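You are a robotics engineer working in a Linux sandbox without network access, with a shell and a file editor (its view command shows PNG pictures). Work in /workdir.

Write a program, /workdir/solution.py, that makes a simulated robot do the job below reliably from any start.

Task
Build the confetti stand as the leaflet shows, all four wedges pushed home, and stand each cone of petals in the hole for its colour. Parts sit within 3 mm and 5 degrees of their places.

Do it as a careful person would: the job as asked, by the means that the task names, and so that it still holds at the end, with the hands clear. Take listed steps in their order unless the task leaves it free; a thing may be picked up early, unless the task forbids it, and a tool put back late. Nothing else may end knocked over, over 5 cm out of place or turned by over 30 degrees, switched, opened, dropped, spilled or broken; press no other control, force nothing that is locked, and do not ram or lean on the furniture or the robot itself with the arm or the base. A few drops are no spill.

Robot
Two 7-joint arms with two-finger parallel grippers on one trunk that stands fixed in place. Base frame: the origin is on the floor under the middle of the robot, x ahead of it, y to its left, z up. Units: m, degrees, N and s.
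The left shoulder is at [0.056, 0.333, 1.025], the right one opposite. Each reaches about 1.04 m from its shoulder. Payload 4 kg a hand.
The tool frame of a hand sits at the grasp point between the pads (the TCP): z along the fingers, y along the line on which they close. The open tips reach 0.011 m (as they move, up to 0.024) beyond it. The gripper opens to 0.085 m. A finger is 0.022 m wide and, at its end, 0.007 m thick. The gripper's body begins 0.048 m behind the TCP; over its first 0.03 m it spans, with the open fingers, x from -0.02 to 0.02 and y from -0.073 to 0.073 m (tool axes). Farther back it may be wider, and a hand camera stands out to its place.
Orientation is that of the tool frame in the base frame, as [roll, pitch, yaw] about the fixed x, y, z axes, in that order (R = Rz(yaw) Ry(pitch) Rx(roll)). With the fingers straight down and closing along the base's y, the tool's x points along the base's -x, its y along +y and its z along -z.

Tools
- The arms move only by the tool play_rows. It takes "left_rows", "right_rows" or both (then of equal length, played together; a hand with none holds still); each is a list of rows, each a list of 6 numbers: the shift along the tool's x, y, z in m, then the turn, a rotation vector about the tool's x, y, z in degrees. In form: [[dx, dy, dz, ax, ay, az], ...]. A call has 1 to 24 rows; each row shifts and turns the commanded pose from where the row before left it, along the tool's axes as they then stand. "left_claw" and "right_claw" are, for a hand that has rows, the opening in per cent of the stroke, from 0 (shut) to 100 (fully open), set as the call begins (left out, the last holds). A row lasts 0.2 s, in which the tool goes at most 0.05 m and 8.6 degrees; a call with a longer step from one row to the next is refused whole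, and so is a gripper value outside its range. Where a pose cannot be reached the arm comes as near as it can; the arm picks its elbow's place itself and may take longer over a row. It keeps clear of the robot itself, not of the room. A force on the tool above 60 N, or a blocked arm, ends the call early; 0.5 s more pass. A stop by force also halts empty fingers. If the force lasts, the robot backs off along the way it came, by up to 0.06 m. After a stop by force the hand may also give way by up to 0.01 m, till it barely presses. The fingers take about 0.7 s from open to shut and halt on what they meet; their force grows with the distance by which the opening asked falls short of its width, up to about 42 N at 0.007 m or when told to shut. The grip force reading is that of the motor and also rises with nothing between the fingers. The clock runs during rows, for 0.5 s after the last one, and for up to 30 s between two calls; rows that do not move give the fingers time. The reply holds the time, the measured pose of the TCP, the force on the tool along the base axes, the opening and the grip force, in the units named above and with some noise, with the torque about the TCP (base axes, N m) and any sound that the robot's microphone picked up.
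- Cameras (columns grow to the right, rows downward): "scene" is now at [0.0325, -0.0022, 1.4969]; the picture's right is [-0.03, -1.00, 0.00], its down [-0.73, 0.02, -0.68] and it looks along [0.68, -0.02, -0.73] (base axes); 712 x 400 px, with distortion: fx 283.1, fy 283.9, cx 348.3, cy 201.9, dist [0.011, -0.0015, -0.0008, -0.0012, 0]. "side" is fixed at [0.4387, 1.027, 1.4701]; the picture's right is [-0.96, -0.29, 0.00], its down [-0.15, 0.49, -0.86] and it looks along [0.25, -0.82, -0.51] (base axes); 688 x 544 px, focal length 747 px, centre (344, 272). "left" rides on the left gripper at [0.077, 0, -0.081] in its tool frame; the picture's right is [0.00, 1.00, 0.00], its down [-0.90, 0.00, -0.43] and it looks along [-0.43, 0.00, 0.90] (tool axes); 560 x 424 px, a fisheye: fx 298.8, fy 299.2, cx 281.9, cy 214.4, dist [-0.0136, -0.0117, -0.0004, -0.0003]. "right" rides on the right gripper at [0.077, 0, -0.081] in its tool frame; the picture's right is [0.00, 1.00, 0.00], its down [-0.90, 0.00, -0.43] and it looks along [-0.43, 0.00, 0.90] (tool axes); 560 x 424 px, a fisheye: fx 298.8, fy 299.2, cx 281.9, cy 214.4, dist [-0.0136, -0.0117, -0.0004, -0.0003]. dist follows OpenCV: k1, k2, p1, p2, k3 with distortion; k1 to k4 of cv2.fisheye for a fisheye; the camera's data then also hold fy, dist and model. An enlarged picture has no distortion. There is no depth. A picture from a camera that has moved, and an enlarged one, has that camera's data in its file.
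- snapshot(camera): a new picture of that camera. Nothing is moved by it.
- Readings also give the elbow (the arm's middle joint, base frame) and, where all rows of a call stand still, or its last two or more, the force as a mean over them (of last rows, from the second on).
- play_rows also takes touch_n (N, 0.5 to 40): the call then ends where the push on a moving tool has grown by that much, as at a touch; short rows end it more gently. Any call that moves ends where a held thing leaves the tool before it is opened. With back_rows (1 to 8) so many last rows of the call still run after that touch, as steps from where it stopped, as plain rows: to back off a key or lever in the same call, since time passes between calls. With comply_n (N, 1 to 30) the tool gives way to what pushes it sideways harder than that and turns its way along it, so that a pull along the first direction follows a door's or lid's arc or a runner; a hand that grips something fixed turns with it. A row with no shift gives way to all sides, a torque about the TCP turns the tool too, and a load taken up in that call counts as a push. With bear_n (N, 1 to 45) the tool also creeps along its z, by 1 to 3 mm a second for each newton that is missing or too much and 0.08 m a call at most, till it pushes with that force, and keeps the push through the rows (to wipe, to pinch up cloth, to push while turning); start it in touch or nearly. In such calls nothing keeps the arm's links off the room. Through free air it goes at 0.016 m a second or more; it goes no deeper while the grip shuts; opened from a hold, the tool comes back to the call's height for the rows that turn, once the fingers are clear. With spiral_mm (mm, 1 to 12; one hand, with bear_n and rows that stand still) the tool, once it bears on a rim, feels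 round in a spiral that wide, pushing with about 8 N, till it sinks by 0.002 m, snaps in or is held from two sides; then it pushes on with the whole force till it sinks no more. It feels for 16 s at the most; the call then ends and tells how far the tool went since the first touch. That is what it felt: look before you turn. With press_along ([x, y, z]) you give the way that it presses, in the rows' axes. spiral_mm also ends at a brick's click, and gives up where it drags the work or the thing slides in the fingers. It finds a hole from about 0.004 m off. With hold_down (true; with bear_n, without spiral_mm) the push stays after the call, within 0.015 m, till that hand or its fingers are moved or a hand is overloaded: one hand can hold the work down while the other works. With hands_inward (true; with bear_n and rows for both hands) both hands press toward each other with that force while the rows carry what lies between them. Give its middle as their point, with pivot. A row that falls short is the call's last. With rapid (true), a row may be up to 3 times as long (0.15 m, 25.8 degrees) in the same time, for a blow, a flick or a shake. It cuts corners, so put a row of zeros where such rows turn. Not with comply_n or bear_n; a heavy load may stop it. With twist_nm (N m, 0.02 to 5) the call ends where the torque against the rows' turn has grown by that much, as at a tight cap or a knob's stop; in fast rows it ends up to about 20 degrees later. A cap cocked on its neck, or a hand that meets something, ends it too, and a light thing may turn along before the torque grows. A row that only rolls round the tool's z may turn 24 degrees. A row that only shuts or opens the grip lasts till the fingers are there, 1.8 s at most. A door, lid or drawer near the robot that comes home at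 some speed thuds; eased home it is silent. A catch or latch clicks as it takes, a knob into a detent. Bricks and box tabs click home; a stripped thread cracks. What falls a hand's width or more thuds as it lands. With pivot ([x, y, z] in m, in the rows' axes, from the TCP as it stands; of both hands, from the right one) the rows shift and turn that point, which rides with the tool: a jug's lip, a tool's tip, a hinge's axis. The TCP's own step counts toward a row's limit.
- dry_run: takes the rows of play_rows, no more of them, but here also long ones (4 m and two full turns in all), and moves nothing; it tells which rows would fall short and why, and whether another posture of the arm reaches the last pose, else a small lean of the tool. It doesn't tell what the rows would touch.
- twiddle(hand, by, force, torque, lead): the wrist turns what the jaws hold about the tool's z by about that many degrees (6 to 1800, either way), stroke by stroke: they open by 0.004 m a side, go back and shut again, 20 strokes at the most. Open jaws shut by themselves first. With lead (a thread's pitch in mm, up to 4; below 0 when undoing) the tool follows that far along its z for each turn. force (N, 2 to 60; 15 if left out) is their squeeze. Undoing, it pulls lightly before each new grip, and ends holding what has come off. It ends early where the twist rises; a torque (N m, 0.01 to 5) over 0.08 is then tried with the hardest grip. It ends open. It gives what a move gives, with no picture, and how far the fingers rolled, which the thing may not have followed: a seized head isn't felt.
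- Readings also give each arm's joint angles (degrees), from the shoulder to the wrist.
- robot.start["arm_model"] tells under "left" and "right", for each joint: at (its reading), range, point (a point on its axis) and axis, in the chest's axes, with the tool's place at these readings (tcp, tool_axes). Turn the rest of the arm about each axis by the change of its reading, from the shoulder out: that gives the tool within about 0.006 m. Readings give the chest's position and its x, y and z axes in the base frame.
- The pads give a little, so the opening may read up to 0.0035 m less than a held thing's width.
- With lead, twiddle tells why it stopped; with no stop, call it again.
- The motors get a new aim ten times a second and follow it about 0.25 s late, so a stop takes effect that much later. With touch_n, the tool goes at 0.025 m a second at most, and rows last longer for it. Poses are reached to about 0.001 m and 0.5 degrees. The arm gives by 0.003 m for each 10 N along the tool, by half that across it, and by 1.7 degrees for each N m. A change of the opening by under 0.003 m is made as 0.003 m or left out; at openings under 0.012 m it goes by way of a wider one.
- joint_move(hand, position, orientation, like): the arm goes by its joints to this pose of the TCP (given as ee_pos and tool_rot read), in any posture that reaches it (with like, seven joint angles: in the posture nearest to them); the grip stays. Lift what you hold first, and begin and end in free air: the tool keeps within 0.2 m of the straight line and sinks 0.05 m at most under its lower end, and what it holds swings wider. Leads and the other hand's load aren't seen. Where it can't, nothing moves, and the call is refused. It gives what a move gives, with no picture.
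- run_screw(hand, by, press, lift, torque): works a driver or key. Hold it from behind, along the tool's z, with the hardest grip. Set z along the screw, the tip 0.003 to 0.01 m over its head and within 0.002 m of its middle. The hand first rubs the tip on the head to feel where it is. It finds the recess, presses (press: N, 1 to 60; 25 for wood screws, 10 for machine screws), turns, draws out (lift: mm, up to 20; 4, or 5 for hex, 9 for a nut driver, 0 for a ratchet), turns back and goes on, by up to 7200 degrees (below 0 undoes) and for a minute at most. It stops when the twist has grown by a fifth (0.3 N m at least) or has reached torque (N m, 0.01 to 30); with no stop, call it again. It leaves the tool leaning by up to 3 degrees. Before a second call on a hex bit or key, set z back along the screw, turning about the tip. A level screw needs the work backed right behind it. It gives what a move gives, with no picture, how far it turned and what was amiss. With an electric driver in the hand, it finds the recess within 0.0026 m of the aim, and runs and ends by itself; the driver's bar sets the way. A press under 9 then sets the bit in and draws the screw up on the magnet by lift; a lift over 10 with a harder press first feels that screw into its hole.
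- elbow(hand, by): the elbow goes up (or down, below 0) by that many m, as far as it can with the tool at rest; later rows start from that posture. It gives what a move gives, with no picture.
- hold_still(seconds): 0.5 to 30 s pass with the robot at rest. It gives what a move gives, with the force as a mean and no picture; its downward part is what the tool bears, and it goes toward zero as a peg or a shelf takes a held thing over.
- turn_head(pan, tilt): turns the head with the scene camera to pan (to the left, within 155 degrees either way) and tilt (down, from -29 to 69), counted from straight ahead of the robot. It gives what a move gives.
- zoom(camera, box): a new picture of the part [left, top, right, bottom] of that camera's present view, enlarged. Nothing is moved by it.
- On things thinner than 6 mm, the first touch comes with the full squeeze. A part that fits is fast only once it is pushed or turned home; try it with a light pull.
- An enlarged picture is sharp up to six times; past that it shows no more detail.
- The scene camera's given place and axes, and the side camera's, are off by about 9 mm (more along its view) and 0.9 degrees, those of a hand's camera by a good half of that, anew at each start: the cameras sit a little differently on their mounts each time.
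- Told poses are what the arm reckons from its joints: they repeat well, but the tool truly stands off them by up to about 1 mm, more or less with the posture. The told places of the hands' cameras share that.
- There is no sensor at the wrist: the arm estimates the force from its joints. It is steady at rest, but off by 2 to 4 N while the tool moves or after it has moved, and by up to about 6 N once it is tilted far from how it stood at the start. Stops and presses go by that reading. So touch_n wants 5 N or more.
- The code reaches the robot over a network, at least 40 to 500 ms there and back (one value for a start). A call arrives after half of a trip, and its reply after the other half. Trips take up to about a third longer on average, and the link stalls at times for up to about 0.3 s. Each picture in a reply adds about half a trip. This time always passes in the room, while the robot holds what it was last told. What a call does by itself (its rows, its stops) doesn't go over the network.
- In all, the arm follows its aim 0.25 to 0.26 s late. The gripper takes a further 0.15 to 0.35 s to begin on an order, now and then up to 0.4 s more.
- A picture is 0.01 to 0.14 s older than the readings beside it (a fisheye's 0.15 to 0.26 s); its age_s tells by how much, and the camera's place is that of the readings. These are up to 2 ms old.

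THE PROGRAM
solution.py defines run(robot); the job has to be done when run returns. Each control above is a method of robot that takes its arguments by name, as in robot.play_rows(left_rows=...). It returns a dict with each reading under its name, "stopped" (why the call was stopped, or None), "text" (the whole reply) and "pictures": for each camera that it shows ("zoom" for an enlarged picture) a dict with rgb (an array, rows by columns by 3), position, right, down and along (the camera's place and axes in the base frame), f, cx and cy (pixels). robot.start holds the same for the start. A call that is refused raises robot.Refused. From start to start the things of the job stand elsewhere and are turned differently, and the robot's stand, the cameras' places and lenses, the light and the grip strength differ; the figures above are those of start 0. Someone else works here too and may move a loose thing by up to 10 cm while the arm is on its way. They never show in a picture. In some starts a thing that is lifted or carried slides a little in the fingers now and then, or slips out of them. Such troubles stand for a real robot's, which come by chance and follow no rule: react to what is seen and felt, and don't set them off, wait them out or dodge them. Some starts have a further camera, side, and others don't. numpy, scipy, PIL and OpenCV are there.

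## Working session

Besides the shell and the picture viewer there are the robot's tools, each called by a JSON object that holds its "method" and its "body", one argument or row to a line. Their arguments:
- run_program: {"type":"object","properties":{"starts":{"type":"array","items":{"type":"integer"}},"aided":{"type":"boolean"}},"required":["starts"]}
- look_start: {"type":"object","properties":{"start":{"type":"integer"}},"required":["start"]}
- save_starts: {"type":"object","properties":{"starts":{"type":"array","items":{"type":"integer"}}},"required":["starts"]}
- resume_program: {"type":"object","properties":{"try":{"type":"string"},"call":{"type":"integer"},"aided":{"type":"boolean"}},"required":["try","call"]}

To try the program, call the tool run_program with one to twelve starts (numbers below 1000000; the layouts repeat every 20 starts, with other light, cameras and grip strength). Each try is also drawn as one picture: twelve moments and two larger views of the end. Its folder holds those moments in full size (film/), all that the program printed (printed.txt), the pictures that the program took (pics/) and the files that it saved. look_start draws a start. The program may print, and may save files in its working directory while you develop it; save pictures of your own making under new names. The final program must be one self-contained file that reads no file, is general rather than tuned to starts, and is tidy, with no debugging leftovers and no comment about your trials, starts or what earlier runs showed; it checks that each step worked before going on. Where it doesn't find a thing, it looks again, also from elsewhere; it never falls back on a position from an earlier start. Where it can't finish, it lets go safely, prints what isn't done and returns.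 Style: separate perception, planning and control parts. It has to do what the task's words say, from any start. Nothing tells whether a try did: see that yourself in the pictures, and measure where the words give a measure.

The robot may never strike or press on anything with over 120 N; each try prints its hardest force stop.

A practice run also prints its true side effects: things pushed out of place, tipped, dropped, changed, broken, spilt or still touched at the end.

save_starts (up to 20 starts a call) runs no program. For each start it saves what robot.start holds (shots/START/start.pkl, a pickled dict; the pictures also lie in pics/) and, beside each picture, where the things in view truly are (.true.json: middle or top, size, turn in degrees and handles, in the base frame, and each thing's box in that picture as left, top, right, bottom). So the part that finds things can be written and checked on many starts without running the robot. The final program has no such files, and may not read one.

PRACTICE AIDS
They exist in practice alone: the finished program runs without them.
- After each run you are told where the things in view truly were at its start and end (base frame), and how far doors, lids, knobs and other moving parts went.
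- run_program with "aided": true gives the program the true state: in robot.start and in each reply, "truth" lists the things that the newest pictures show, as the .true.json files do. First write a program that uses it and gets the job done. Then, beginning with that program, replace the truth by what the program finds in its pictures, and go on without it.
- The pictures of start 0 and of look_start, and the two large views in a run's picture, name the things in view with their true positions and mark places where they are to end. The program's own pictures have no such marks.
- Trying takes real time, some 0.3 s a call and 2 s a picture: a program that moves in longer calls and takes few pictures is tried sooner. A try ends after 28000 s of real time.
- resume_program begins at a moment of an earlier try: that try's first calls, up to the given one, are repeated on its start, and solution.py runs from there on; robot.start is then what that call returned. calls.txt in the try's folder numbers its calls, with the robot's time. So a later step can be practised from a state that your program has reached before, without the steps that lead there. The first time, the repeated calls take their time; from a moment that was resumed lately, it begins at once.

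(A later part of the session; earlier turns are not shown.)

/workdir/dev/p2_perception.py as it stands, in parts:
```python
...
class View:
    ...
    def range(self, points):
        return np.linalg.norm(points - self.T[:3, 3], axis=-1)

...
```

{"method": "run_program", "body": {
  "starts": [1,2,3,7,9,10,12,14],
  "aided": true
}}

```text
start 1: the program ran to its end; ended at 563 s after 213 calls; force stops 0; side effects: none; picture: runs/023_start1/film.png
truly, at the start (base frame, m): stand base middle [0.793, -0.015, 0.751], turned -85.0 degrees; stand side middle [0.77, -0.248, 0.845], turned -87.0 degrees; stand side middle [0.774, -0.308, 0.845], turned -87.0 degrees; front rail middle [0.712, -0.418, 0.761], turned -2.0 degrees; sign board middle [0.71, -0.468, 0.772], turned -2.0 degrees; cone shelf middle [0.54, -0.034, 0.758], turned -92.0 degrees; locking wedge middle [0.639, -0.295, 0.747], turned 91.0 degrees; locking wedge middle [0.596, -0.363, 0.747], turned -86.0 degrees; cone shelf middle [0.626, -0.037, 0.758], turned -92.0 degrees; locking wedge middle [0.544, -0.258, 0.747], turned 108.0 degrees; locking wedge middle [0.634, -0.351, 0.747], turned -104.0 degrees; confetti cone middle [0.618, 0.388, 0.802], turned -58.0 degrees; confetti cone middle [0.717, 0.364, 0.802], turned -8.0 degrees; confetti cone middle [0.557, 0.35, 0.802], turned 42.0 degrees; confetti cone middle [0.693, 0.265, 0.802], turned 92.0 degrees; confetti cone middle [0.778, 0.402, 0.802], turned 142.0 degrees
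truly, at the end (base frame, m): stand base middle [0.793, -0.015, 0.751], turned -85.0 degrees; stand side middle [0.764, -0.077, 0.766], turned 81.0 degrees; stand side middle [0.779, 0.119, 0.848], turned -85.0 degrees; front rail middle [0.712, -0.418, 0.761], turned -2.0 degrees; sign board middle [0.71, -0.468, 0.772], turned -2.0 degrees; cone shelf middle [0.54, -0.034, 0.758], turned -92.0 degrees; locking wedge middle [0.639, -0.295, 0.747], turned 91.0 degrees; locking wedge middle [0.596, -0.363, 0.747], turned -86.0 degrees; cone shelf middle [0.626, -0.037, 0.758], turned -92.0 degrees; locking wedge middle [0.544, -0.258, 0.747], turned 108.0 degrees; locking wedge middle [0.634, -0.351, 0.747], turned -104.0 degrees; confetti cone middle [0.618, 0.388, 0.802], turned -58.0 degrees; confetti cone middle [0.717, 0.364, 0.802], turned -8.0 degrees; confetti cone middle [0.557, 0.35, 0.802], turned 42.0 degrees; confetti cone middle [0.693, 0.265, 0.802], turned 92.0 degrees; confetti cone middle [0.778, 0.402, 0.802], turned 142.0 degrees
the left side: the side slipped out of the fingers
the right side: the hands can't get at the part
the right side: the hands can't get at the part
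the right side: the hands can't get at the part
the right side: the hands can't get at the part
the right side: the hands can't get at the part
the right side: the hands can't get at the part
the right side: the hands can't get at the part
Not done: the right side, the front rail, the upper shelf, the lower shelf, the upper right wedge, the lower right wedge, the upper left wedge, the lower left wedge, the sign, cone 1 from the right on the upper shelf, cone 2 from the right on the upper shelf, cone 3 from the right on the upper shelf, cone 4 from the right on the upper shelf, cone 5 from the right on the upper shelf, cone 1 from the right on the lower shelf, cone 2 from the right on the lower shelf, cone 3 from the right on the lower shelf, cone 4 from the right on the lower shelf, cone 5 from the right on the lower shelf
== end t=563 calls=213 real=1680 left: 19

start 2: the program ran to its end; ended at 1136 s after 647 calls; force stops 0; side effects: none; picture: runs/023_start2/film.png
truly, at the start (base frame, m): stand base middle [0.781, -0.011, 0.751], turned -88.0 degrees; stand side middle [0.769, -0.25, 0.845], turned -85.0 degrees; stand side middle [0.775, -0.31, 0.845], turned -85.0 degrees; front rail middle [0.672, -0.404, 0.761], turned -8.0 degrees; sign board middle [0.665, -0.454, 0.772], turned -8.0 degrees; cone shelf middle [0.542, -0.048, 0.758], turned -89.0 degrees; locking wedge middle [0.512, -0.256, 0.747], turned 105.0 degrees; locking wedge middle [0.549, -0.334, 0.747], turned -109.0 degrees; cone shelf middle [0.628, -0.047, 0.758], turned -89.0 degrees; locking wedge middle [0.643, -0.303, 0.747], turned 86.0 degrees; locking wedge middle [0.589, -0.271, 0.747], turned -120.0 degrees; confetti cone middle [0.61, 0.387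, 0.802], turned -67.0 degrees; confetti cone middle [0.704, 0.348, 0.802], turned -17.0 degrees; confetti cone middle [0.544, 0.359, 0.802], turned 33.0 degrees; confetti cone middle [0.665, 0.254, 0.802], turned 83.0 degrees; confetti cone middle [0.771, 0.376, 0.802], turned 133.0 degrees
truly, at the end (base frame, m): stand base middle [0.781, -0.011, 0.751], turned -88.0 degrees; stand side middle [0.775, 0.124, 0.847], turned -88.0 degrees; stand side middle [0.783, -0.146, 0.848], turned -88.0 degrees; front rail middle [0.701, -0.014, 0.787], turned 92.0 degrees; sign board middle [0.664, -0.425, 0.756], turned -4.0 degrees; cone shelf middle [0.81, -0.01, 0.893], turned -88.0 degrees; locking wedge middle [0.806, 0.127, 0.904], turned 92.0 degrees; locking wedge middle [0.75, -0.149, 0.865], turned -88.0 degrees; cone shelf middle [0.745, -0.012, 0.853], turned -88.0 degrees; locking wedge middle [0.741, 0.124, 0.864], turned 92.0 degrees; locking wedge middle [0.815, -0.146, 0.905], turned -88.0 degrees; confetti cone middle [0.61, 0.387, 0.802], turned -67.0 degrees; confetti cone middle [0.704, 0.348, 0.802], turned -17.0 degrees; confetti cone middle [0.544, 0.359, 0.802], turned 33.0 degrees; confetti cone middle [0.665, 0.254, 0.802], turned 83.0 degrees; confetti cone middle [0.771, 0.376, 0.802], turned 133.0 degrees
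the left side: the side slipped out of the fingers
the right side: the side slipped out of the fingers
the front rail: the rail slipped out of the fingers
the upper shelf: the shelf slipped out of the fingers
the lower shelf: the shelf slipped out of the fingers
the upper right wedge: the wedge is not where it was
the upper right wedge: the wedge slipped out of the fingers
the lower left wedge: the wedge slipped out of the fingers
the sign: the sign slipped out of the fingers
FAILED TypeError("unsupported operand type(s) for -: 'NoneType' and 'float'")
== end t=1105 calls=647 real=2311 left: 11

start 3: the program ran to its end; ended at 564 s after 214 calls; force stops 0; side effects: none; picture: runs/023_start3/film.png
truly, at the start (base frame, m): stand base middle [0.783, -0.019, 0.751], turned -87.0 degrees; stand side middle [0.721, -0.242, 0.845], turned -84.0 degrees; stand side middle [0.727, -0.302, 0.845], turned -84.0 degrees; front rail middle [0.703, -0.404, 0.761], turned -12.0 degrees; sign board middle [0.693, -0.453, 0.772], turned -12.0 degrees; cone shelf middle [0.528, 0.0, 0.758], turned -88.0 degrees; locking wedge middle [0.515, -0.245, 0.747], turned 88.0 degrees; locking wedge middle [0.527, -0.3, 0.747], turned -96.0 degrees; cone shelf middle [0.614, 0.003, 0.758], turned -88.0 degrees; locking wedge middle [0.574, -0.253, 0.747], turned 82.0 degrees; locking wedge middle [0.563, -0.311, 0.747], turned -92.0 degrees; confetti cone middle [0.681, 0.438, 0.802], turned -119.0 degrees; confetti cone middle [0.708, 0.34, 0.802], turned -69.0 degrees; confetti cone middle [0.618, 0.473, 0.802], turned -19.0 degrees; confetti cone middle [0.61, 0.312, 0.802], turned 31.0 degrees; confetti cone middle [0.771, 0.304, 0.802], turned 81.0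 degrees
truly, at the end (base frame, m): stand base middle [0.783, -0.019, 0.751], turned -87.0 degrees; stand side middle [0.718, -0.087, 0.767], turned 7.0 degrees; stand side middle [0.775, 0.115, 0.848], turned -87.0 degrees; front rail middle [0.703, -0.404, 0.761], turned -12.0 degrees; sign board middle [0.693, -0.453, 0.772], turned -12.0 degrees; cone shelf middle [0.528, 0.0, 0.758], turned -88.0 degrees; locking wedge middle [0.515, -0.245, 0.747], turned 88.0 degrees; locking wedge middle [0.527, -0.3, 0.747], turned -96.0 degrees; cone shelf middle [0.614, 0.003, 0.758], turned -89.0 degrees; locking wedge middle [0.574, -0.253, 0.747], turned 82.0 degrees; locking wedge middle [0.563, -0.311, 0.747], turned -92.0 degrees; confetti cone middle [0.681, 0.438, 0.802], turned -119.0 degrees; confetti cone middle [0.708, 0.34, 0.802], turned -69.0 degrees; confetti cone middle [0.618, 0.473, 0.802], turned -19.0 degrees; confetti cone middle [0.61, 0.312, 0.802], turned 31.0 degrees; confetti cone middle [0.771, 0.304, 0.802], turned 81.0 degrees
the left side: the side slipped out of the fingers
the right side: the hands can't get at the part
the right side: the hands can't get at the part
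the right side: the hands can't get at the part
the right side: the hands can't get at the part
the right side: the hands can't get at the part
the right side: the hands can't get at the part
the right side: the hands can't get at the part
Not done: the right side, the front rail, the upper shelf, the lower shelf, the upper right wedge, the lower right wedge, the upper left wedge, the lower left wedge, the sign, cone 1 from the right on the upper shelf, cone 2 from the right on the upper shelf, cone 3 from the right on the upper shelf, cone 4 from the right on the upper shelf, cone 5 from the right on the upper shelf, cone 1 from the right on the lower shelf, cone 2 from the right on the lower shelf, cone 3 from the right on the lower shelf, cone 4 from the right on the lower shelf, cone 5 from the right on the lower shelf
== end t=564 calls=214 real=1915 left: 19

start 7: the program ran to its end; ended at 495 s after 224 calls; force stops 0; side effects: none; picture: runs/023_start7/film.png
truly, at the start (base frame, m): stand base middle [0.788, -0.016, 0.751], turned -94.0 degrees; stand side middle [0.782, -0.244, 0.845], turned -100.0 degrees; stand side middle [0.772, -0.303, 0.845], turned -100.0 degrees; front rail middle [0.742, -0.412, 0.761], turned -1.0 degrees; sign board middle [0.741, -0.462, 0.772], turned -1.0 degrees; cone shelf middle [0.533, -0.012, 0.758], turned -91.0 degrees; locking wedge middle [0.535, -0.219, 0.747], turned 72.0 degrees; locking wedge middle [0.558, -0.292, 0.747], turned -121.0 degrees; cone shelf middle [0.619, -0.014, 0.758], turned -91.0 degrees; locking wedge middle [0.643, -0.308, 0.747], turned 85.0 degrees; locking wedge middle [0.613, -0.253, 0.747], turned -65.0 degrees; confetti cone middle [0.616, 0.384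, 0.802], turned -80.0 degrees; confetti cone middle [0.7, 0.325, 0.802], turned -30.0 degrees; confetti cone middle [0.545, 0.372, 0.802], turned 20.0 degrees; confetti cone middle [0.641, 0.242, 0.802], turned 70.0 degrees; confetti cone middle [0.771, 0.337, 0.802], turned 120.0 degrees
truly, at the end (base frame, m): stand base middle [0.788, -0.016, 0.751], turned -94.0 degrees; stand side middle [0.794, 0.118, 0.847], turned -94.0 degrees; stand side middle [0.781, -0.12, 0.766], turned 8.0 degrees; front rail middle [0.742, -0.412, 0.761], turned -1.0 degrees; sign board middle [0.741, -0.462, 0.772], turned -1.0 degrees; cone shelf middle [0.533, -0.012, 0.758], turned -91.0 degrees; locking wedge middle [0.535, -0.219, 0.747], turned 72.0 degrees; locking wedge middle [0.558, -0.292, 0.747], turned -121.0 degrees; cone shelf middle [0.619, -0.014, 0.758], turned -91.0 degrees; locking wedge middle [0.643, -0.308, 0.747], turned 85.0 degrees; locking wedge middle [0.613, -0.253, 0.747], turned -65.0 degrees; confetti cone middle [0.616, 0.384, 0.802], turned -80.0 degrees; confetti cone middle [0.7, 0.325, 0.802], turned -30.0 degrees; confetti cone middle [0.545, 0.372, 0.802], turned 20.0 degrees; confetti cone middle [0.641, 0.242, 0.802], turned 70.0 degrees; confetti cone middle [0.771, 0.337, 0.802], turned 120.0 degrees
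the left side: the side slipped out of the fingers
the right side: the side slipped out of the fingers
the right side: the hands can't get at the part
the right side: the hands can't get at the part
the right side: the hands can't get at the part
the right side: the hands can't get at the part
the right side: the hands can't get at the part
the right side: the hands can't get at the part
Not done: the right side, the front rail, the upper shelf, the lower shelf, the upper right wedge, the lower right wedge, the upper left wedge, the lower left wedge, the sign, cone 1 from the right on the upper shelf, cone 2 from the right on the upper shelf, cone 3 from the right on the upper shelf, cone 4 from the right on the upper shelf, cone 5 from the right on the upper shelf, cone 1 from the right on the lower shelf, cone 2 from the right on the lower shelf, cone 3 from the right on the lower shelf, cone 4 from the right on the lower shelf, cone 5 from the right on the lower shelf
== end t=495 calls=224 real=1507 left: 19

start 9: the program ran to its end; ended at 395 s after 227 calls; force stops 0; side effects: none; picture: runs/023_start9/film.png
truly, at the start (base frame, m): stand base middle [0.808, -0.006, 0.751], turned -91.0 degrees; stand side middle [0.811, -0.227, 0.845], turned -83.0 degrees; stand side middle [0.818, -0.286, 0.845], turned -83.0 degrees; front rail middle [0.757, -0.389, 0.761], turned 0.0 degrees; sign board middle [0.756, -0.439, 0.772], turned 0.0 degrees; cone shelf middle [0.552, 0.007, 0.758], turned -88.0 degrees; locking wedge middle [0.649, -0.214, 0.747], turned 52.0 degrees; locking wedge middle [0.659, -0.309, 0.747], turned -109.0 degrees; cone shelf middle [0.638, 0.011, 0.758], turned -88.0 degrees; locking wedge middle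 [0.53, -0.202, 0.747], turned 117.0 degrees; locking wedge middle [0.605, -0.195, 0.747], turned -99.0 degrees; confetti cone middle [0.612, 0.384, 0.802], turned -88.0 degrees; confetti cone middle [0.686, 0.314, 0.802], turned -38.0 degrees; confetti cone middle [0.54, 0.382, 0.802], turned 12.0 degrees; confetti cone middle [0.616, 0.24, 0.802], turned 62.0 degrees; confetti cone middle [0.758, 0.316, 0.802], turned 112.0 degrees
truly, at the end (base frame, m): stand base middle [0.808, -0.006, 0.751], turned -91.0 degrees; stand side middle [0.81, 0.128, 0.847], turned -91.0 degrees; stand side middle [0.802, -0.136, 0.766], turned -9.0 degrees; front rail middle [0.757, -0.389, 0.761], turned 0.0 degrees; sign board middle [0.756, -0.439, 0.772], turned 0.0 degrees; cone shelf middle [0.552, 0.007, 0.758], turned -88.0 degrees; locking wedge middle [0.649, -0.214, 0.747], turned 52.0 degrees; locking wedge middle [0.659, -0.309, 0.747], turned -109.0 degrees; cone shelf middle [0.638, 0.011, 0.758], turned -88.0 degrees; locking wedge middle [0.53, -0.202, 0.747], turned 117.0 degrees; locking wedge middle [0.605, -0.195, 0.747], turned -99.0 degrees; confetti cone middle [0.612, 0.384, 0.802], turned -88.0 degrees; confetti cone middle [0.686, 0.314, 0.802], turned -38.0 degrees; confetti cone middle [0.54, 0.382, 0.802], turned 12.0 degrees; confetti cone middle [0.616, 0.24, 0.802], turned 62.0 degrees; confetti cone middle [0.758, 0.316, 0.802], turned 112.0 degrees
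the left side: the side slipped out of the fingers
the right side: the side slipped out of the fingers
the right side: the hands can't get at the part
the right side: the hands can't get at the part
the right side: the hands can't get at the part
the right side: the hands can't get at the part
the right side: the hands can't get at the part
the right side: the hands can't get at the part
Not done: the right side, the front rail, the upper shelf, the lower shelf, the upper right wedge, the lower right wedge, the upper left wedge, the lower left wedge, the sign, cone 1 from the right on the upper shelf, cone 2 from the right on the upper shelf, cone 3 from the right on the upper shelf, cone 4 from the right on the upper shelf, cone 5 from the right on the upper shelf, cone 1 from the right on the lower shelf, cone 2 from the right on the lower shelf, cone 3 from the right on the lower shelf, cone 4 from the right on the lower shelf, cone 5 from the right on the lower shelf
== end t=395 calls=227 real=1242 left: 19

start 10: the program ran to its end; ended at 526 s after 224 calls; force stops 0; side effects: none; picture: runs/023_start10/film.png
truly, at the start (base frame, m): stand base middle [0.788, -0.028, 0.751], turned -88.0 degrees; stand side middle [0.725, -0.254, 0.845], turned -86.0 degrees; stand side middle [0.729, -0.314, 0.845], turned -86.0 degrees; front rail middle [0.747, -0.402, 0.761], turned -10.0 degrees; sign board middle [0.738, -0.451, 0.772], turned -10.0 degrees; cone shelf middle [0.532, 0.024, 0.758], turned -86.0 degrees; locking wedge middle [0.521, -0.244, 0.747], turned 107.0 degrees; locking wedge middle [0.54, -0.329, 0.747], turned -83.0 degrees; cone shelf middle [0.618, 0.03, 0.758], turned -86.0 degrees; locking wedge middle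 [0.649, -0.188, 0.747], turned 74.0 degrees; locking wedge middle [0.565, -0.225, 0.747], turned -62.0 degrees; confetti cone middle [0.671, 0.423, 0.802], turned -71.0 degrees; confetti cone middle [0.763, 0.378, 0.802], turned -21.0 degrees; confetti cone middle [0.603, 0.4, 0.802], turned 29.0 degrees; confetti cone middle [0.718, 0.287, 0.802], turned 79.0 degrees; confetti cone middle [0.831, 0.402, 0.802], turned 129.0 degrees
truly, at the end (base frame, m): stand base middle [0.788, -0.028, 0.751], turned -88.0 degrees; stand side middle [0.781, 0.107, 0.847], turned -87.0 degrees; stand side middle [0.763, -0.25, 0.766], turned -87.0 degrees; front rail middle [0.747, -0.402, 0.761], turned -10.0 degrees; sign board middle [0.738, -0.451, 0.772], turned -10.0 degrees; cone shelf middle [0.532, 0.024, 0.758], turned -86.0 degrees; locking wedge middle [0.521, -0.244, 0.747], turned 107.0 degrees; locking wedge middle [0.54, -0.329, 0.747], turned -83.0 degrees; cone shelf middle [0.618, 0.03, 0.758], turned -86.0 degrees; locking wedge middle [0.649, -0.188, 0.747], turned 74.0 degrees; locking wedge middle [0.565, -0.225, 0.747], turned -62.0 degrees; confetti cone middle [0.671, 0.423, 0.802], turned -71.0 degrees; confetti cone middle [0.763, 0.378, 0.802], turned -21.0 degrees; confetti cone middle [0.603, 0.4, 0.802], turned 29.0 degrees; confetti cone middle [0.718, 0.287, 0.802], turned 79.0 degrees; confetti cone middle [0.831, 0.402, 0.802], turned 129.0 degrees
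the left side: the side slipped out of the fingers
the right side: the side slipped out of the fingers
the right side: the hands can't get at the part
the right side: the hands can't get at the part
the right side: the hands can't get at the part
the right side: the hands can't get at the part
the right side: the hands can't get at the part
the right side: the hands can't get at the part
Not done: the right side, the front rail, the upper shelf, the lower shelf, the upper right wedge, the lower right wedge, the upper left wedge, the lower left wedge, the sign, cone 1 from the right on the upper shelf, cone 2 from the right on the upper shelf, cone 3 from the right on the upper shelf, cone 4 from the right on the upper shelf, cone 5 from the right on the upper shelf, cone 1 from the right on the lower shelf, cone 2 from the right on the lower shelf, cone 3 from the right on the lower shelf, cone 4 from the right on the lower shelf, cone 5 from the right on the lower shelf
== end t=526 calls=224 real=1921 left: 19

start 12: the program ran to its end; ended at 378 s after 224 calls; force stops 0; side effects: none; picture: runs/023_start12/film.png
truly, at the start (base frame, m): stand base middle [0.791, -0.012, 0.751], turned -94.0 degrees; stand side middle [0.859, -0.237, 0.845], turned -82.0 degrees; stand side middle [0.868, -0.296, 0.845], turned -82.0 degrees; front rail middle [0.779, -0.367, 0.761], turned -2.0 degrees; sign board middle [0.777, -0.417, 0.772], turned -2.0 degrees; cone shelf middle [0.538, -0.031, 0.758], turned -94.0 degrees; locking wedge middle [0.527, -0.253, 0.747], turned 93.0 degrees; locking wedge middle [0.658, -0.314, 0.747], turned -90.0 degrees; cone shelf middle [0.624, -0.036, 0.758], turned -94.0 degrees; locking wedge middle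 [0.612, -0.257, 0.747], turned 84.0 degrees; locking wedge middle [0.688, -0.242, 0.747], turned -108.0 degrees; confetti cone middle [0.629, 0.392, 0.802], turned -97.0 degrees; confetti cone middle [0.691, 0.311, 0.802], turned -47.0 degrees; confetti cone middle [0.558, 0.401, 0.802], turned 3.0 degrees; confetti cone middle [0.611, 0.249, 0.802], turned 53.0 degrees; confetti cone middle [0.763, 0.302, 0.802], turned 103.0 degrees
truly, at the end (base frame, m): stand base middle [0.791, -0.012, 0.751], turned -94.0 degrees; stand side middle [0.798, 0.123, 0.847], turned -94.0 degrees; stand side middle [0.828, -0.122, 0.766], turned 66.0 degrees; front rail middle [0.779, -0.367, 0.761], turned -2.0 degrees; sign board middle [0.777, -0.417, 0.772], turned -2.0 degrees; cone shelf middle [0.538, -0.031, 0.758], turned -94.0 degrees; locking wedge middle [0.527, -0.253, 0.747], turned 93.0 degrees; locking wedge middle [0.658, -0.314, 0.747], turned -90.0 degrees; cone shelf middle [0.624, -0.036, 0.758], turned -94.0 degrees; locking wedge middle [0.612, -0.257, 0.747], turned 84.0 degrees; locking wedge middle [0.688, -0.242, 0.747], turned -108.0 degrees; confetti cone middle [0.629, 0.392, 0.802], turned -97.0 degrees; confetti cone middle [0.691, 0.311, 0.802], turned -47.0 degrees; confetti cone middle [0.558, 0.401, 0.802], turned 3.0 degrees; confetti cone middle [0.611, 0.249, 0.802], turned 53.0 degrees; confetti cone middle [0.763, 0.302, 0.802], turned 103.0 degrees
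the left side: the side slipped out of the fingers
the right side: the side slipped out of the fingers
the right side: the hands can't get at the part
the right side: the hands can't get at the part
the right side: the hands can't get at the part
the right side: the hands can't get at the part
the right side: the hands can't get at the part
the right side: the hands can't get at the part
Not done: the right side, the front rail, the upper shelf, the lower shelf, the upper right wedge, the lower right wedge, the upper left wedge, the lower left wedge, the sign, cone 1 from the right on the upper shelf, cone 2 from the right on the upper shelf, cone 3 from the right on the upper shelf, cone 4 from the right on the upper shelf, cone 5 from the right on the upper shelf, cone 1 from the right on the lower shelf, cone 2 from the right on the lower shelf, cone 3 from the right on the lower shelf, cone 4 from the right on the lower shelf, cone 5 from the right on the lower shelf
== end t=378 calls=224 real=1240 left: 19

start 14: the program ran to its end; ended at 581 s after 201 calls; force stops 0; side effects: none; picture: runs/023_start14/film.png
truly, at the start (base frame, m): stand base middle [0.784, -0.013, 0.751], turned -92.0 degrees; stand side middle [0.805, -0.239, 0.845], turned -92.0 degrees; stand side middle [0.804, -0.299, 0.845], turned -92.0 degrees; front rail middle [0.757, -0.384, 0.761], turned 1.0 degrees; sign board middle [0.758, -0.434, 0.772], turned 1.0 degrees; cone shelf middle [0.536, -0.023, 0.758], turned -85.0 degrees; locking wedge middle [0.505, -0.282, 0.747], turned 91.0 degrees; locking wedge middle [0.663, -0.32, 0.747], turned -100.0 degrees; cone shelf middle [0.622, -0.016, 0.758], turned -85.0 degrees; locking wedge middle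 [0.638, -0.237, 0.747], turned 107.0 degrees; locking wedge middle [0.575, -0.248, 0.747], turned -113.0 degrees; confetti cone middle [0.61, 0.385, 0.802], turned -94.0 degrees; confetti cone middle [0.677, 0.308, 0.802], turned -44.0 degrees; confetti cone middle [0.538, 0.39, 0.802], turned 6.0 degrees; confetti cone middle [0.6, 0.241, 0.802], turned 56.0 degrees; confetti cone middle [0.748, 0.304, 0.802], turned 106.0 degrees
truly, at the end (base frame, m): stand base middle [0.784, -0.013, 0.751], turned -92.0 degrees; stand side middle [0.798, -0.136, 0.861], turned -91.0 degrees; stand side middle [0.786, 0.122, 0.847], turned -92.0 degrees; front rail middle [0.757, -0.384, 0.761], turned 1.0 degrees; sign board middle [0.758, -0.434, 0.772], turned 1.0 degrees; cone shelf middle [0.536, -0.023, 0.758], turned -85.0 degrees; locking wedge middle [0.505, -0.282, 0.747], turned 91.0 degrees; locking wedge middle [0.663, -0.32, 0.747], turned -100.0 degrees; cone shelf middle [0.622, -0.016, 0.758], turned -85.0 degrees; locking wedge middle [0.638, -0.237, 0.747], turned 107.0 degrees; locking wedge middle [0.575, -0.248, 0.747], turned -113.0 degrees; confetti cone middle [0.61, 0.385, 0.802], turned -94.0 degrees; confetti cone middle [0.677, 0.308, 0.802], turned -44.0 degrees; confetti cone middle [0.538, 0.39, 0.802], turned 6.0 degrees; confetti cone middle [0.6, 0.241, 0.802], turned 56.0 degrees; confetti cone middle [0.748, 0.304, 0.802], turned 106.0 degrees
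the left side: the side slipped out of the fingers
the right side: the part is not to be seen
the right side: the part is not to be seen
the right side: the part is not to be seen
the right side: the part is not to be seen
the right side: the part is not to be seen
the right side: the part is not to be seen
the right side: the part is not to be seen
Not done: the right side, the front rail, the upper shelf, the lower shelf, the upper right wedge, the lower right wedge, the upper left wedge, the lower left wedge, the sign, cone 1 from the right on the upper shelf, cone 2 from the right on the upper shelf, cone 3 from the right on the upper shelf, cone 4 from the right on the upper shelf, cone 5 from the right on the upper shelf, cone 1 from the right on the lower shelf, cone 2 from the right on the lower shelf, cone 3 from the right on the lower shelf, cone 4 from the right on the lower shelf, cone 5 from the right on the lower shelf
== end t=581 calls=201 real=2210 left: 19
```

```bash
cd /workdir; for s in 1 3 7 9 10 12 14; do echo "-- $s"; grep "INJECT\|FALLEN\|PICK\|RECOVERED\|^the " runs/023_start$s/log.txt | sed -E 's/ +/ /g' | cut -c1-170 | sed -n '1,60p' | awk '/can.t get|not to be/{n++} n<1{print}' | tail -9; done; python3 - <<'E'
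import cv2,numpy as np,glob
ims=[]
for s in (1,3,7,9,10,12,14):
    f=sorted(glob.glob(f'runs/023_start{s}/f0*.jpg'))[-1]; i=cv2.imread(f); i=cv2.resize(i,(750,270)); cv2.putText(i,str(s),(5,25),0,1,(0,0,255),2); ims.append(i)
ims.append(ims[0]*0)
cv2.imwrite('/tmp/a.jpg',np.vstack([np.hstack(ims[i:i+2]) for i in range(0,8,2)]))
E
grep -A14 Traceback runs/023_start2/log.txt | tail -12
```

```text
-- 1
 PICK side ('right', array([ 5. , 0. , 113. , 163.1, 0. , 76.1]), array([ 771. , -248.2, 760. , -0. , -0. , 3.4])) (0s)
 INJECT side after row 2
the left side: the side slipped out of the fingers
 FALLEN 1 side 0.25 [ 747.7 -251.5 935. 5.5 -179.7 -0.1] ['scene', 'right'] (1s)
 FALLEN 2 side 0.84 [ 771.2 -161.9 766.8 -90. -4.2 4.1] ['scene', 'right'] (226s)
 RECOVERED side[ 771.3 -161.8 766.8 -89.9 -4.2 4.1] moved 86
 PICK side ('right', array([ 5. , 0. , 113. , 163.1, 0. , 76.1]), array([ 774.4, -308.4, 760. , -0.1, -0.1, 3.4])) (0s)
 PICK side None (0s)
 PICK_TO_PASS side None (70s)
-- 3
 PICK side ('right', array([ 5. , 0. , 113. , 163.1, 0. , 76.1]), array([ 722.8, -242.2, 760. , 0. , -0. , 6.2])) (0s)
 INJECT side after row 5
the left side: the side slipped out of the fingers
 FALLEN 1 side 0.0 [ 696.2 -233.3 764.1 0.6 1. 15.1] ['scene', 'right'] (1s)
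 FALLEN 2 side 0.81 [ 728.3 -171.7 767.7 -90.1 -4.8 5.2] ['scene', 'right'] (208s)
 RECOVERED side[ 728.4 -171.7 767.7 -89.9 -4.7 5.3] moved 71
 PICK side ('right', array([ 5. , 0. , 113. , 163.1, 0. , 76.1]), array([ 729.2, -302. , 760. , -0.1, -0.1, 6.2])) (0s)
 PICK side None (0s)
 PICK_TO_PASS side None (134s)
-- 7
 PICK side ('right', array([ 5. , 0. , 113. , 163.1, 0. , 76.1]), array([ 782.3, -244.4, 760.7, -0.1, -0.1, -9.9])) (0s)
 PICK side ('right', array([ 5. , 0. , 113. , 163.1, 0. , 76.1]), array([ 772.9, -304. , 760.1, -0.1, -0. , -9.9])) (0s)
 INJECT side after row 3
the right side: the side slipped out of the fingers
 FALLEN 2 side 0.0 [ 761.4 -285.8 756.4 0.6 2.6 -11.9] ['scene', 'right'] (6s)
 FALLEN 3 side 0.83 [ 777.6 -206. 766.9 -90. 1.9 -2. ] ['scene', 'right'] (264s)
 RECOVERED rack[ 778.7 -277. 740. 0. -0. -8.7] moved 3 side[ 777.7 -205.7 766.8 -90. 1.9 -1.9] moved 98
 PICK side None (0s)
 PICK_TO_PASS side None (54s)
-- 9
 PICK side ('right', array([ 5. , 0. , 113. , 163.1, 0. , 76.1]), array([ 809.3, -227.1, 759.9, -0.2, 0.1, 6.5])) (0s)
 PICK side ('right', array([ 5. , 0. , 113. , 163.1, 0. , 76.1]), array([ 817.1, -286.3, 759.8, -0.1, -0.1, 6.4])) (0s)
 INJECT side after row 1
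the right side: the side slipped out of the fingers
 FALLEN 2 side 0.0 [ 812.3 -269.4 756. -1.1 -1.3 12.4] ['scene', 'right'] (5s)
 FALLEN 3 side 0.81 [ 811.1 -221.4 765.3 -90. -5.1 5.2] ['scene', 'right'] (258s)
 RECOVERED side[ 811.1 -221.2 765.3 -89.8 -5.1 5.1] moved 65
 PICK side None (0s)
 PICK_TO_PASS side None (4s)
-- 10
 PICK side ('right', array([ 5. , 0. , 113. , 163.1, 0. , 76.1]), array([ 724.7, -254.4, 760.6, -0. , -0. , 3.6])) (0s)
 PICK side ('right', array([ 5. , 0. , 113. , 163.1, 0. , 76.1]), array([ 729.3, -314.3, 760. , -0. , -0.1, 3.6])) (0s)
 INJECT side after row 1
the right side: the side slipped out of the fingers
 FALLEN 2 side 0.16 [ 719.2 -301.2 760.7 -2.3 -0.4 7.4] ['scene', 'right'] (5s)
 FALLEN 3 side 0.8 [ 803.5 -325.6 764.8 -87. -22.6 22.3] ['scene', 'right'] (253s)
 RECOVERED side[ 803.6 -325.6 765. -87.1 -22.5 22.3] moved 75
 PICK side None (0s)
 PICK_TO_PASS side None (182s)
-- 12
 PICK side ('right', array([ 5. , 0. , 113. , 163.1, 0. , 76.1]), array([ 854. , -205.7, 754. , 0. , 0. , 6.4])) (0s)
 PICK side ('right', array([ 5. , 0. , 113. , 163.1, 0. , 76.1]), array([ 867.9, -296.4, 760. , -0. , -0.1, 7.7])) (0s)
 INJECT side after row 3
the right side: the side slipped out of the fingers
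 FALLEN 2 side 0.0 [ 844.7 -278.4 760.8 -1.2 2.3 4.1] ['scene', 'right'] (6s)
 FALLEN 3 side 0.86 [ 827.2 -207.9 766.9 -90.1 0.3 -0.4] ['scene', 'right'] (257s)
 RECOVERED side[ 827.2 -207.6 766.9 -90. 0.3 -0.3] moved 98
 PICK side None (0s)
 PICK_TO_PASS side None (5s)
-- 14
 PICK side ('right', array([ 5. , 0. , 113. , 163.1, 0. , 76.1]), array([ 808. , -239.8, 760. , -0. , -0. , -1.7])) (0s)
 INJECT side after row 4
the left side: the side slipped out of the fingers
 FALLEN 1 side 0.21 [ 787.2 -245.5 931.2 1.1 -179.5 -1.8] ['scene', 'right'] (2s)
 FALLEN 2 side 0.45 [ 820. -139.1 763.8 -0.1 -1.8 -0.5] ['scene', 'right'] (237s)
 RECOVERED side?[ 807.3 -239.4 760.2 -0. -0. -1.6] moved 0
 PICK side ('right', array([ 5. , 0. , 113. , 163.1, 0. , 76.1]), array([ 805.8, -299.9, 760.1, -0.1, -0. , -1.6])) (0s)
 PICK None (0s)
 PICK_TO_PASS None (0s)
         ~~~~~~~~~~~~~~~~~~~~~~~^^^^^
  File "solution.py", line 2476, in EXPERIMENT
    _inject(job, dict(PLAN)); job.run()
                              ~~~~~~~^^
  File "solution.py", line 2081, in run
    if not all(self.step(title) for title in self.missing()) or self.inspect():
           ~~~^^^^^^^^^^^^^^^^^^^^^^^^^^^^^^^^^^^^^^^^^^^^^^
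  File "solution.py", line 2081, in <genexpr>
    if not all(self.step(title) for title in self.missing()) or self.inspect():
               ~~~~~~~~~^^^^^^^
  File "solution.py", line 2404, in _step_logged
    return _step(self, title)
```

```bash
cd /workdir/dev; wc -l p*.py; tail -30 ../runs/023_start2/log.txt | cut -c1-220
```

```text
   101 p0_head.py
   330 p1_solids.py
   268 p2_perception.py
   194 p2b_finding.py
   457 p3_planning.py
   209 p4_control.py
   263 p5_bench.py
   485 p6_job.py
  2307 total
  File "solution.py", line 2219, in sign
    return self.plate("sign", lambda: self.between_sides(SIGN_NOTCH[0], SIGN_NOTCH[1] - BOARD_NOTCH_DEPTH), id)
           ~~~~~~~~~~^^^^^^^^^^^^^^^^^^^^^^^^^^^^^^^^^^^^^^^^^^^^^^^^^^^^^^^^^^^^^^^^^^^^^^^^^^^^^^^^^^^^^^^^^^
  File "solution.py", line 2202, in plate
    arm = self.hands.fetch(sorted(self.loose(name), key=order), uses, seat(), handling.spares)
  File "solution.py", line 1908, in fetch
    choice = self.planner.pick(parts, uses, seat) or self.planner.pick_to_pass(parts, uses, spares)
                                                     ~~~~~~~~~~~~~~~~~~~~~~~~~^^^^^^^^^^^^^^^^^^^^^
  File "solution.py", line 2409, in g
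    t = time.time(); r = f(self, *a, **k)
                         ~^^^^^^^^^^^^^^^
  File "solution.py", line 1230, in pick_to_pass
    if self.fit(arm, grip, part, part.T) > least and any(self.meetings(arm, grip, part, uses)):
                                                     ~~~^^^^^^^^^^^^^^^^^^^^^^^^^^^^^^^^^^^^^^
  File "solution.py", line 1282, in meetings
    passing = body(giver, giving.turned(inverse(turn)), T)
  File "solution.py", line 1274, in body
    return np.vstack([placed(tool, hand_spheres(grip.opening)), arm.chain.spheres(arm.chain.posture(tool)),
                                                                ~~~~~~~~~~~~~~~~~^^^^^^^^^^^^^^^^^^^^^^^^^
  File "solution.py", line 988, in spheres
    T, points, _ = self.forward(q)
                   ~~~~~~~~~~~~^^^
  File "solution.py", line 920, in forward
    for point, axis, angle in zip(self.points, self.axes, q - self.zero):
                                                          ~~^~~~~~~~~~~
TypeError: unsupported operand type(s) for -: 'NoneType' and 'float'

FAILED TypeError("unsupported operand type(s) for -: 'NoneType' and 'float'")
  STATE carrier[584.6, -47.2, 740.0, -0.0, -0.0, 0.8] shelf[810.2, -10.5, 897.0, 0.2, -0.1, 1.8] shelf[745.0, -12.6, 857.0, 0.1, -0.2, 1.8] base[780.8, -11.5, 761.7, 0.0, 0.0, 1.8] rack[773.7, -280.1, 740.1, 0.0, 0.0, 5.
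== end t=1105 calls=647 real=2311 left: 11
```

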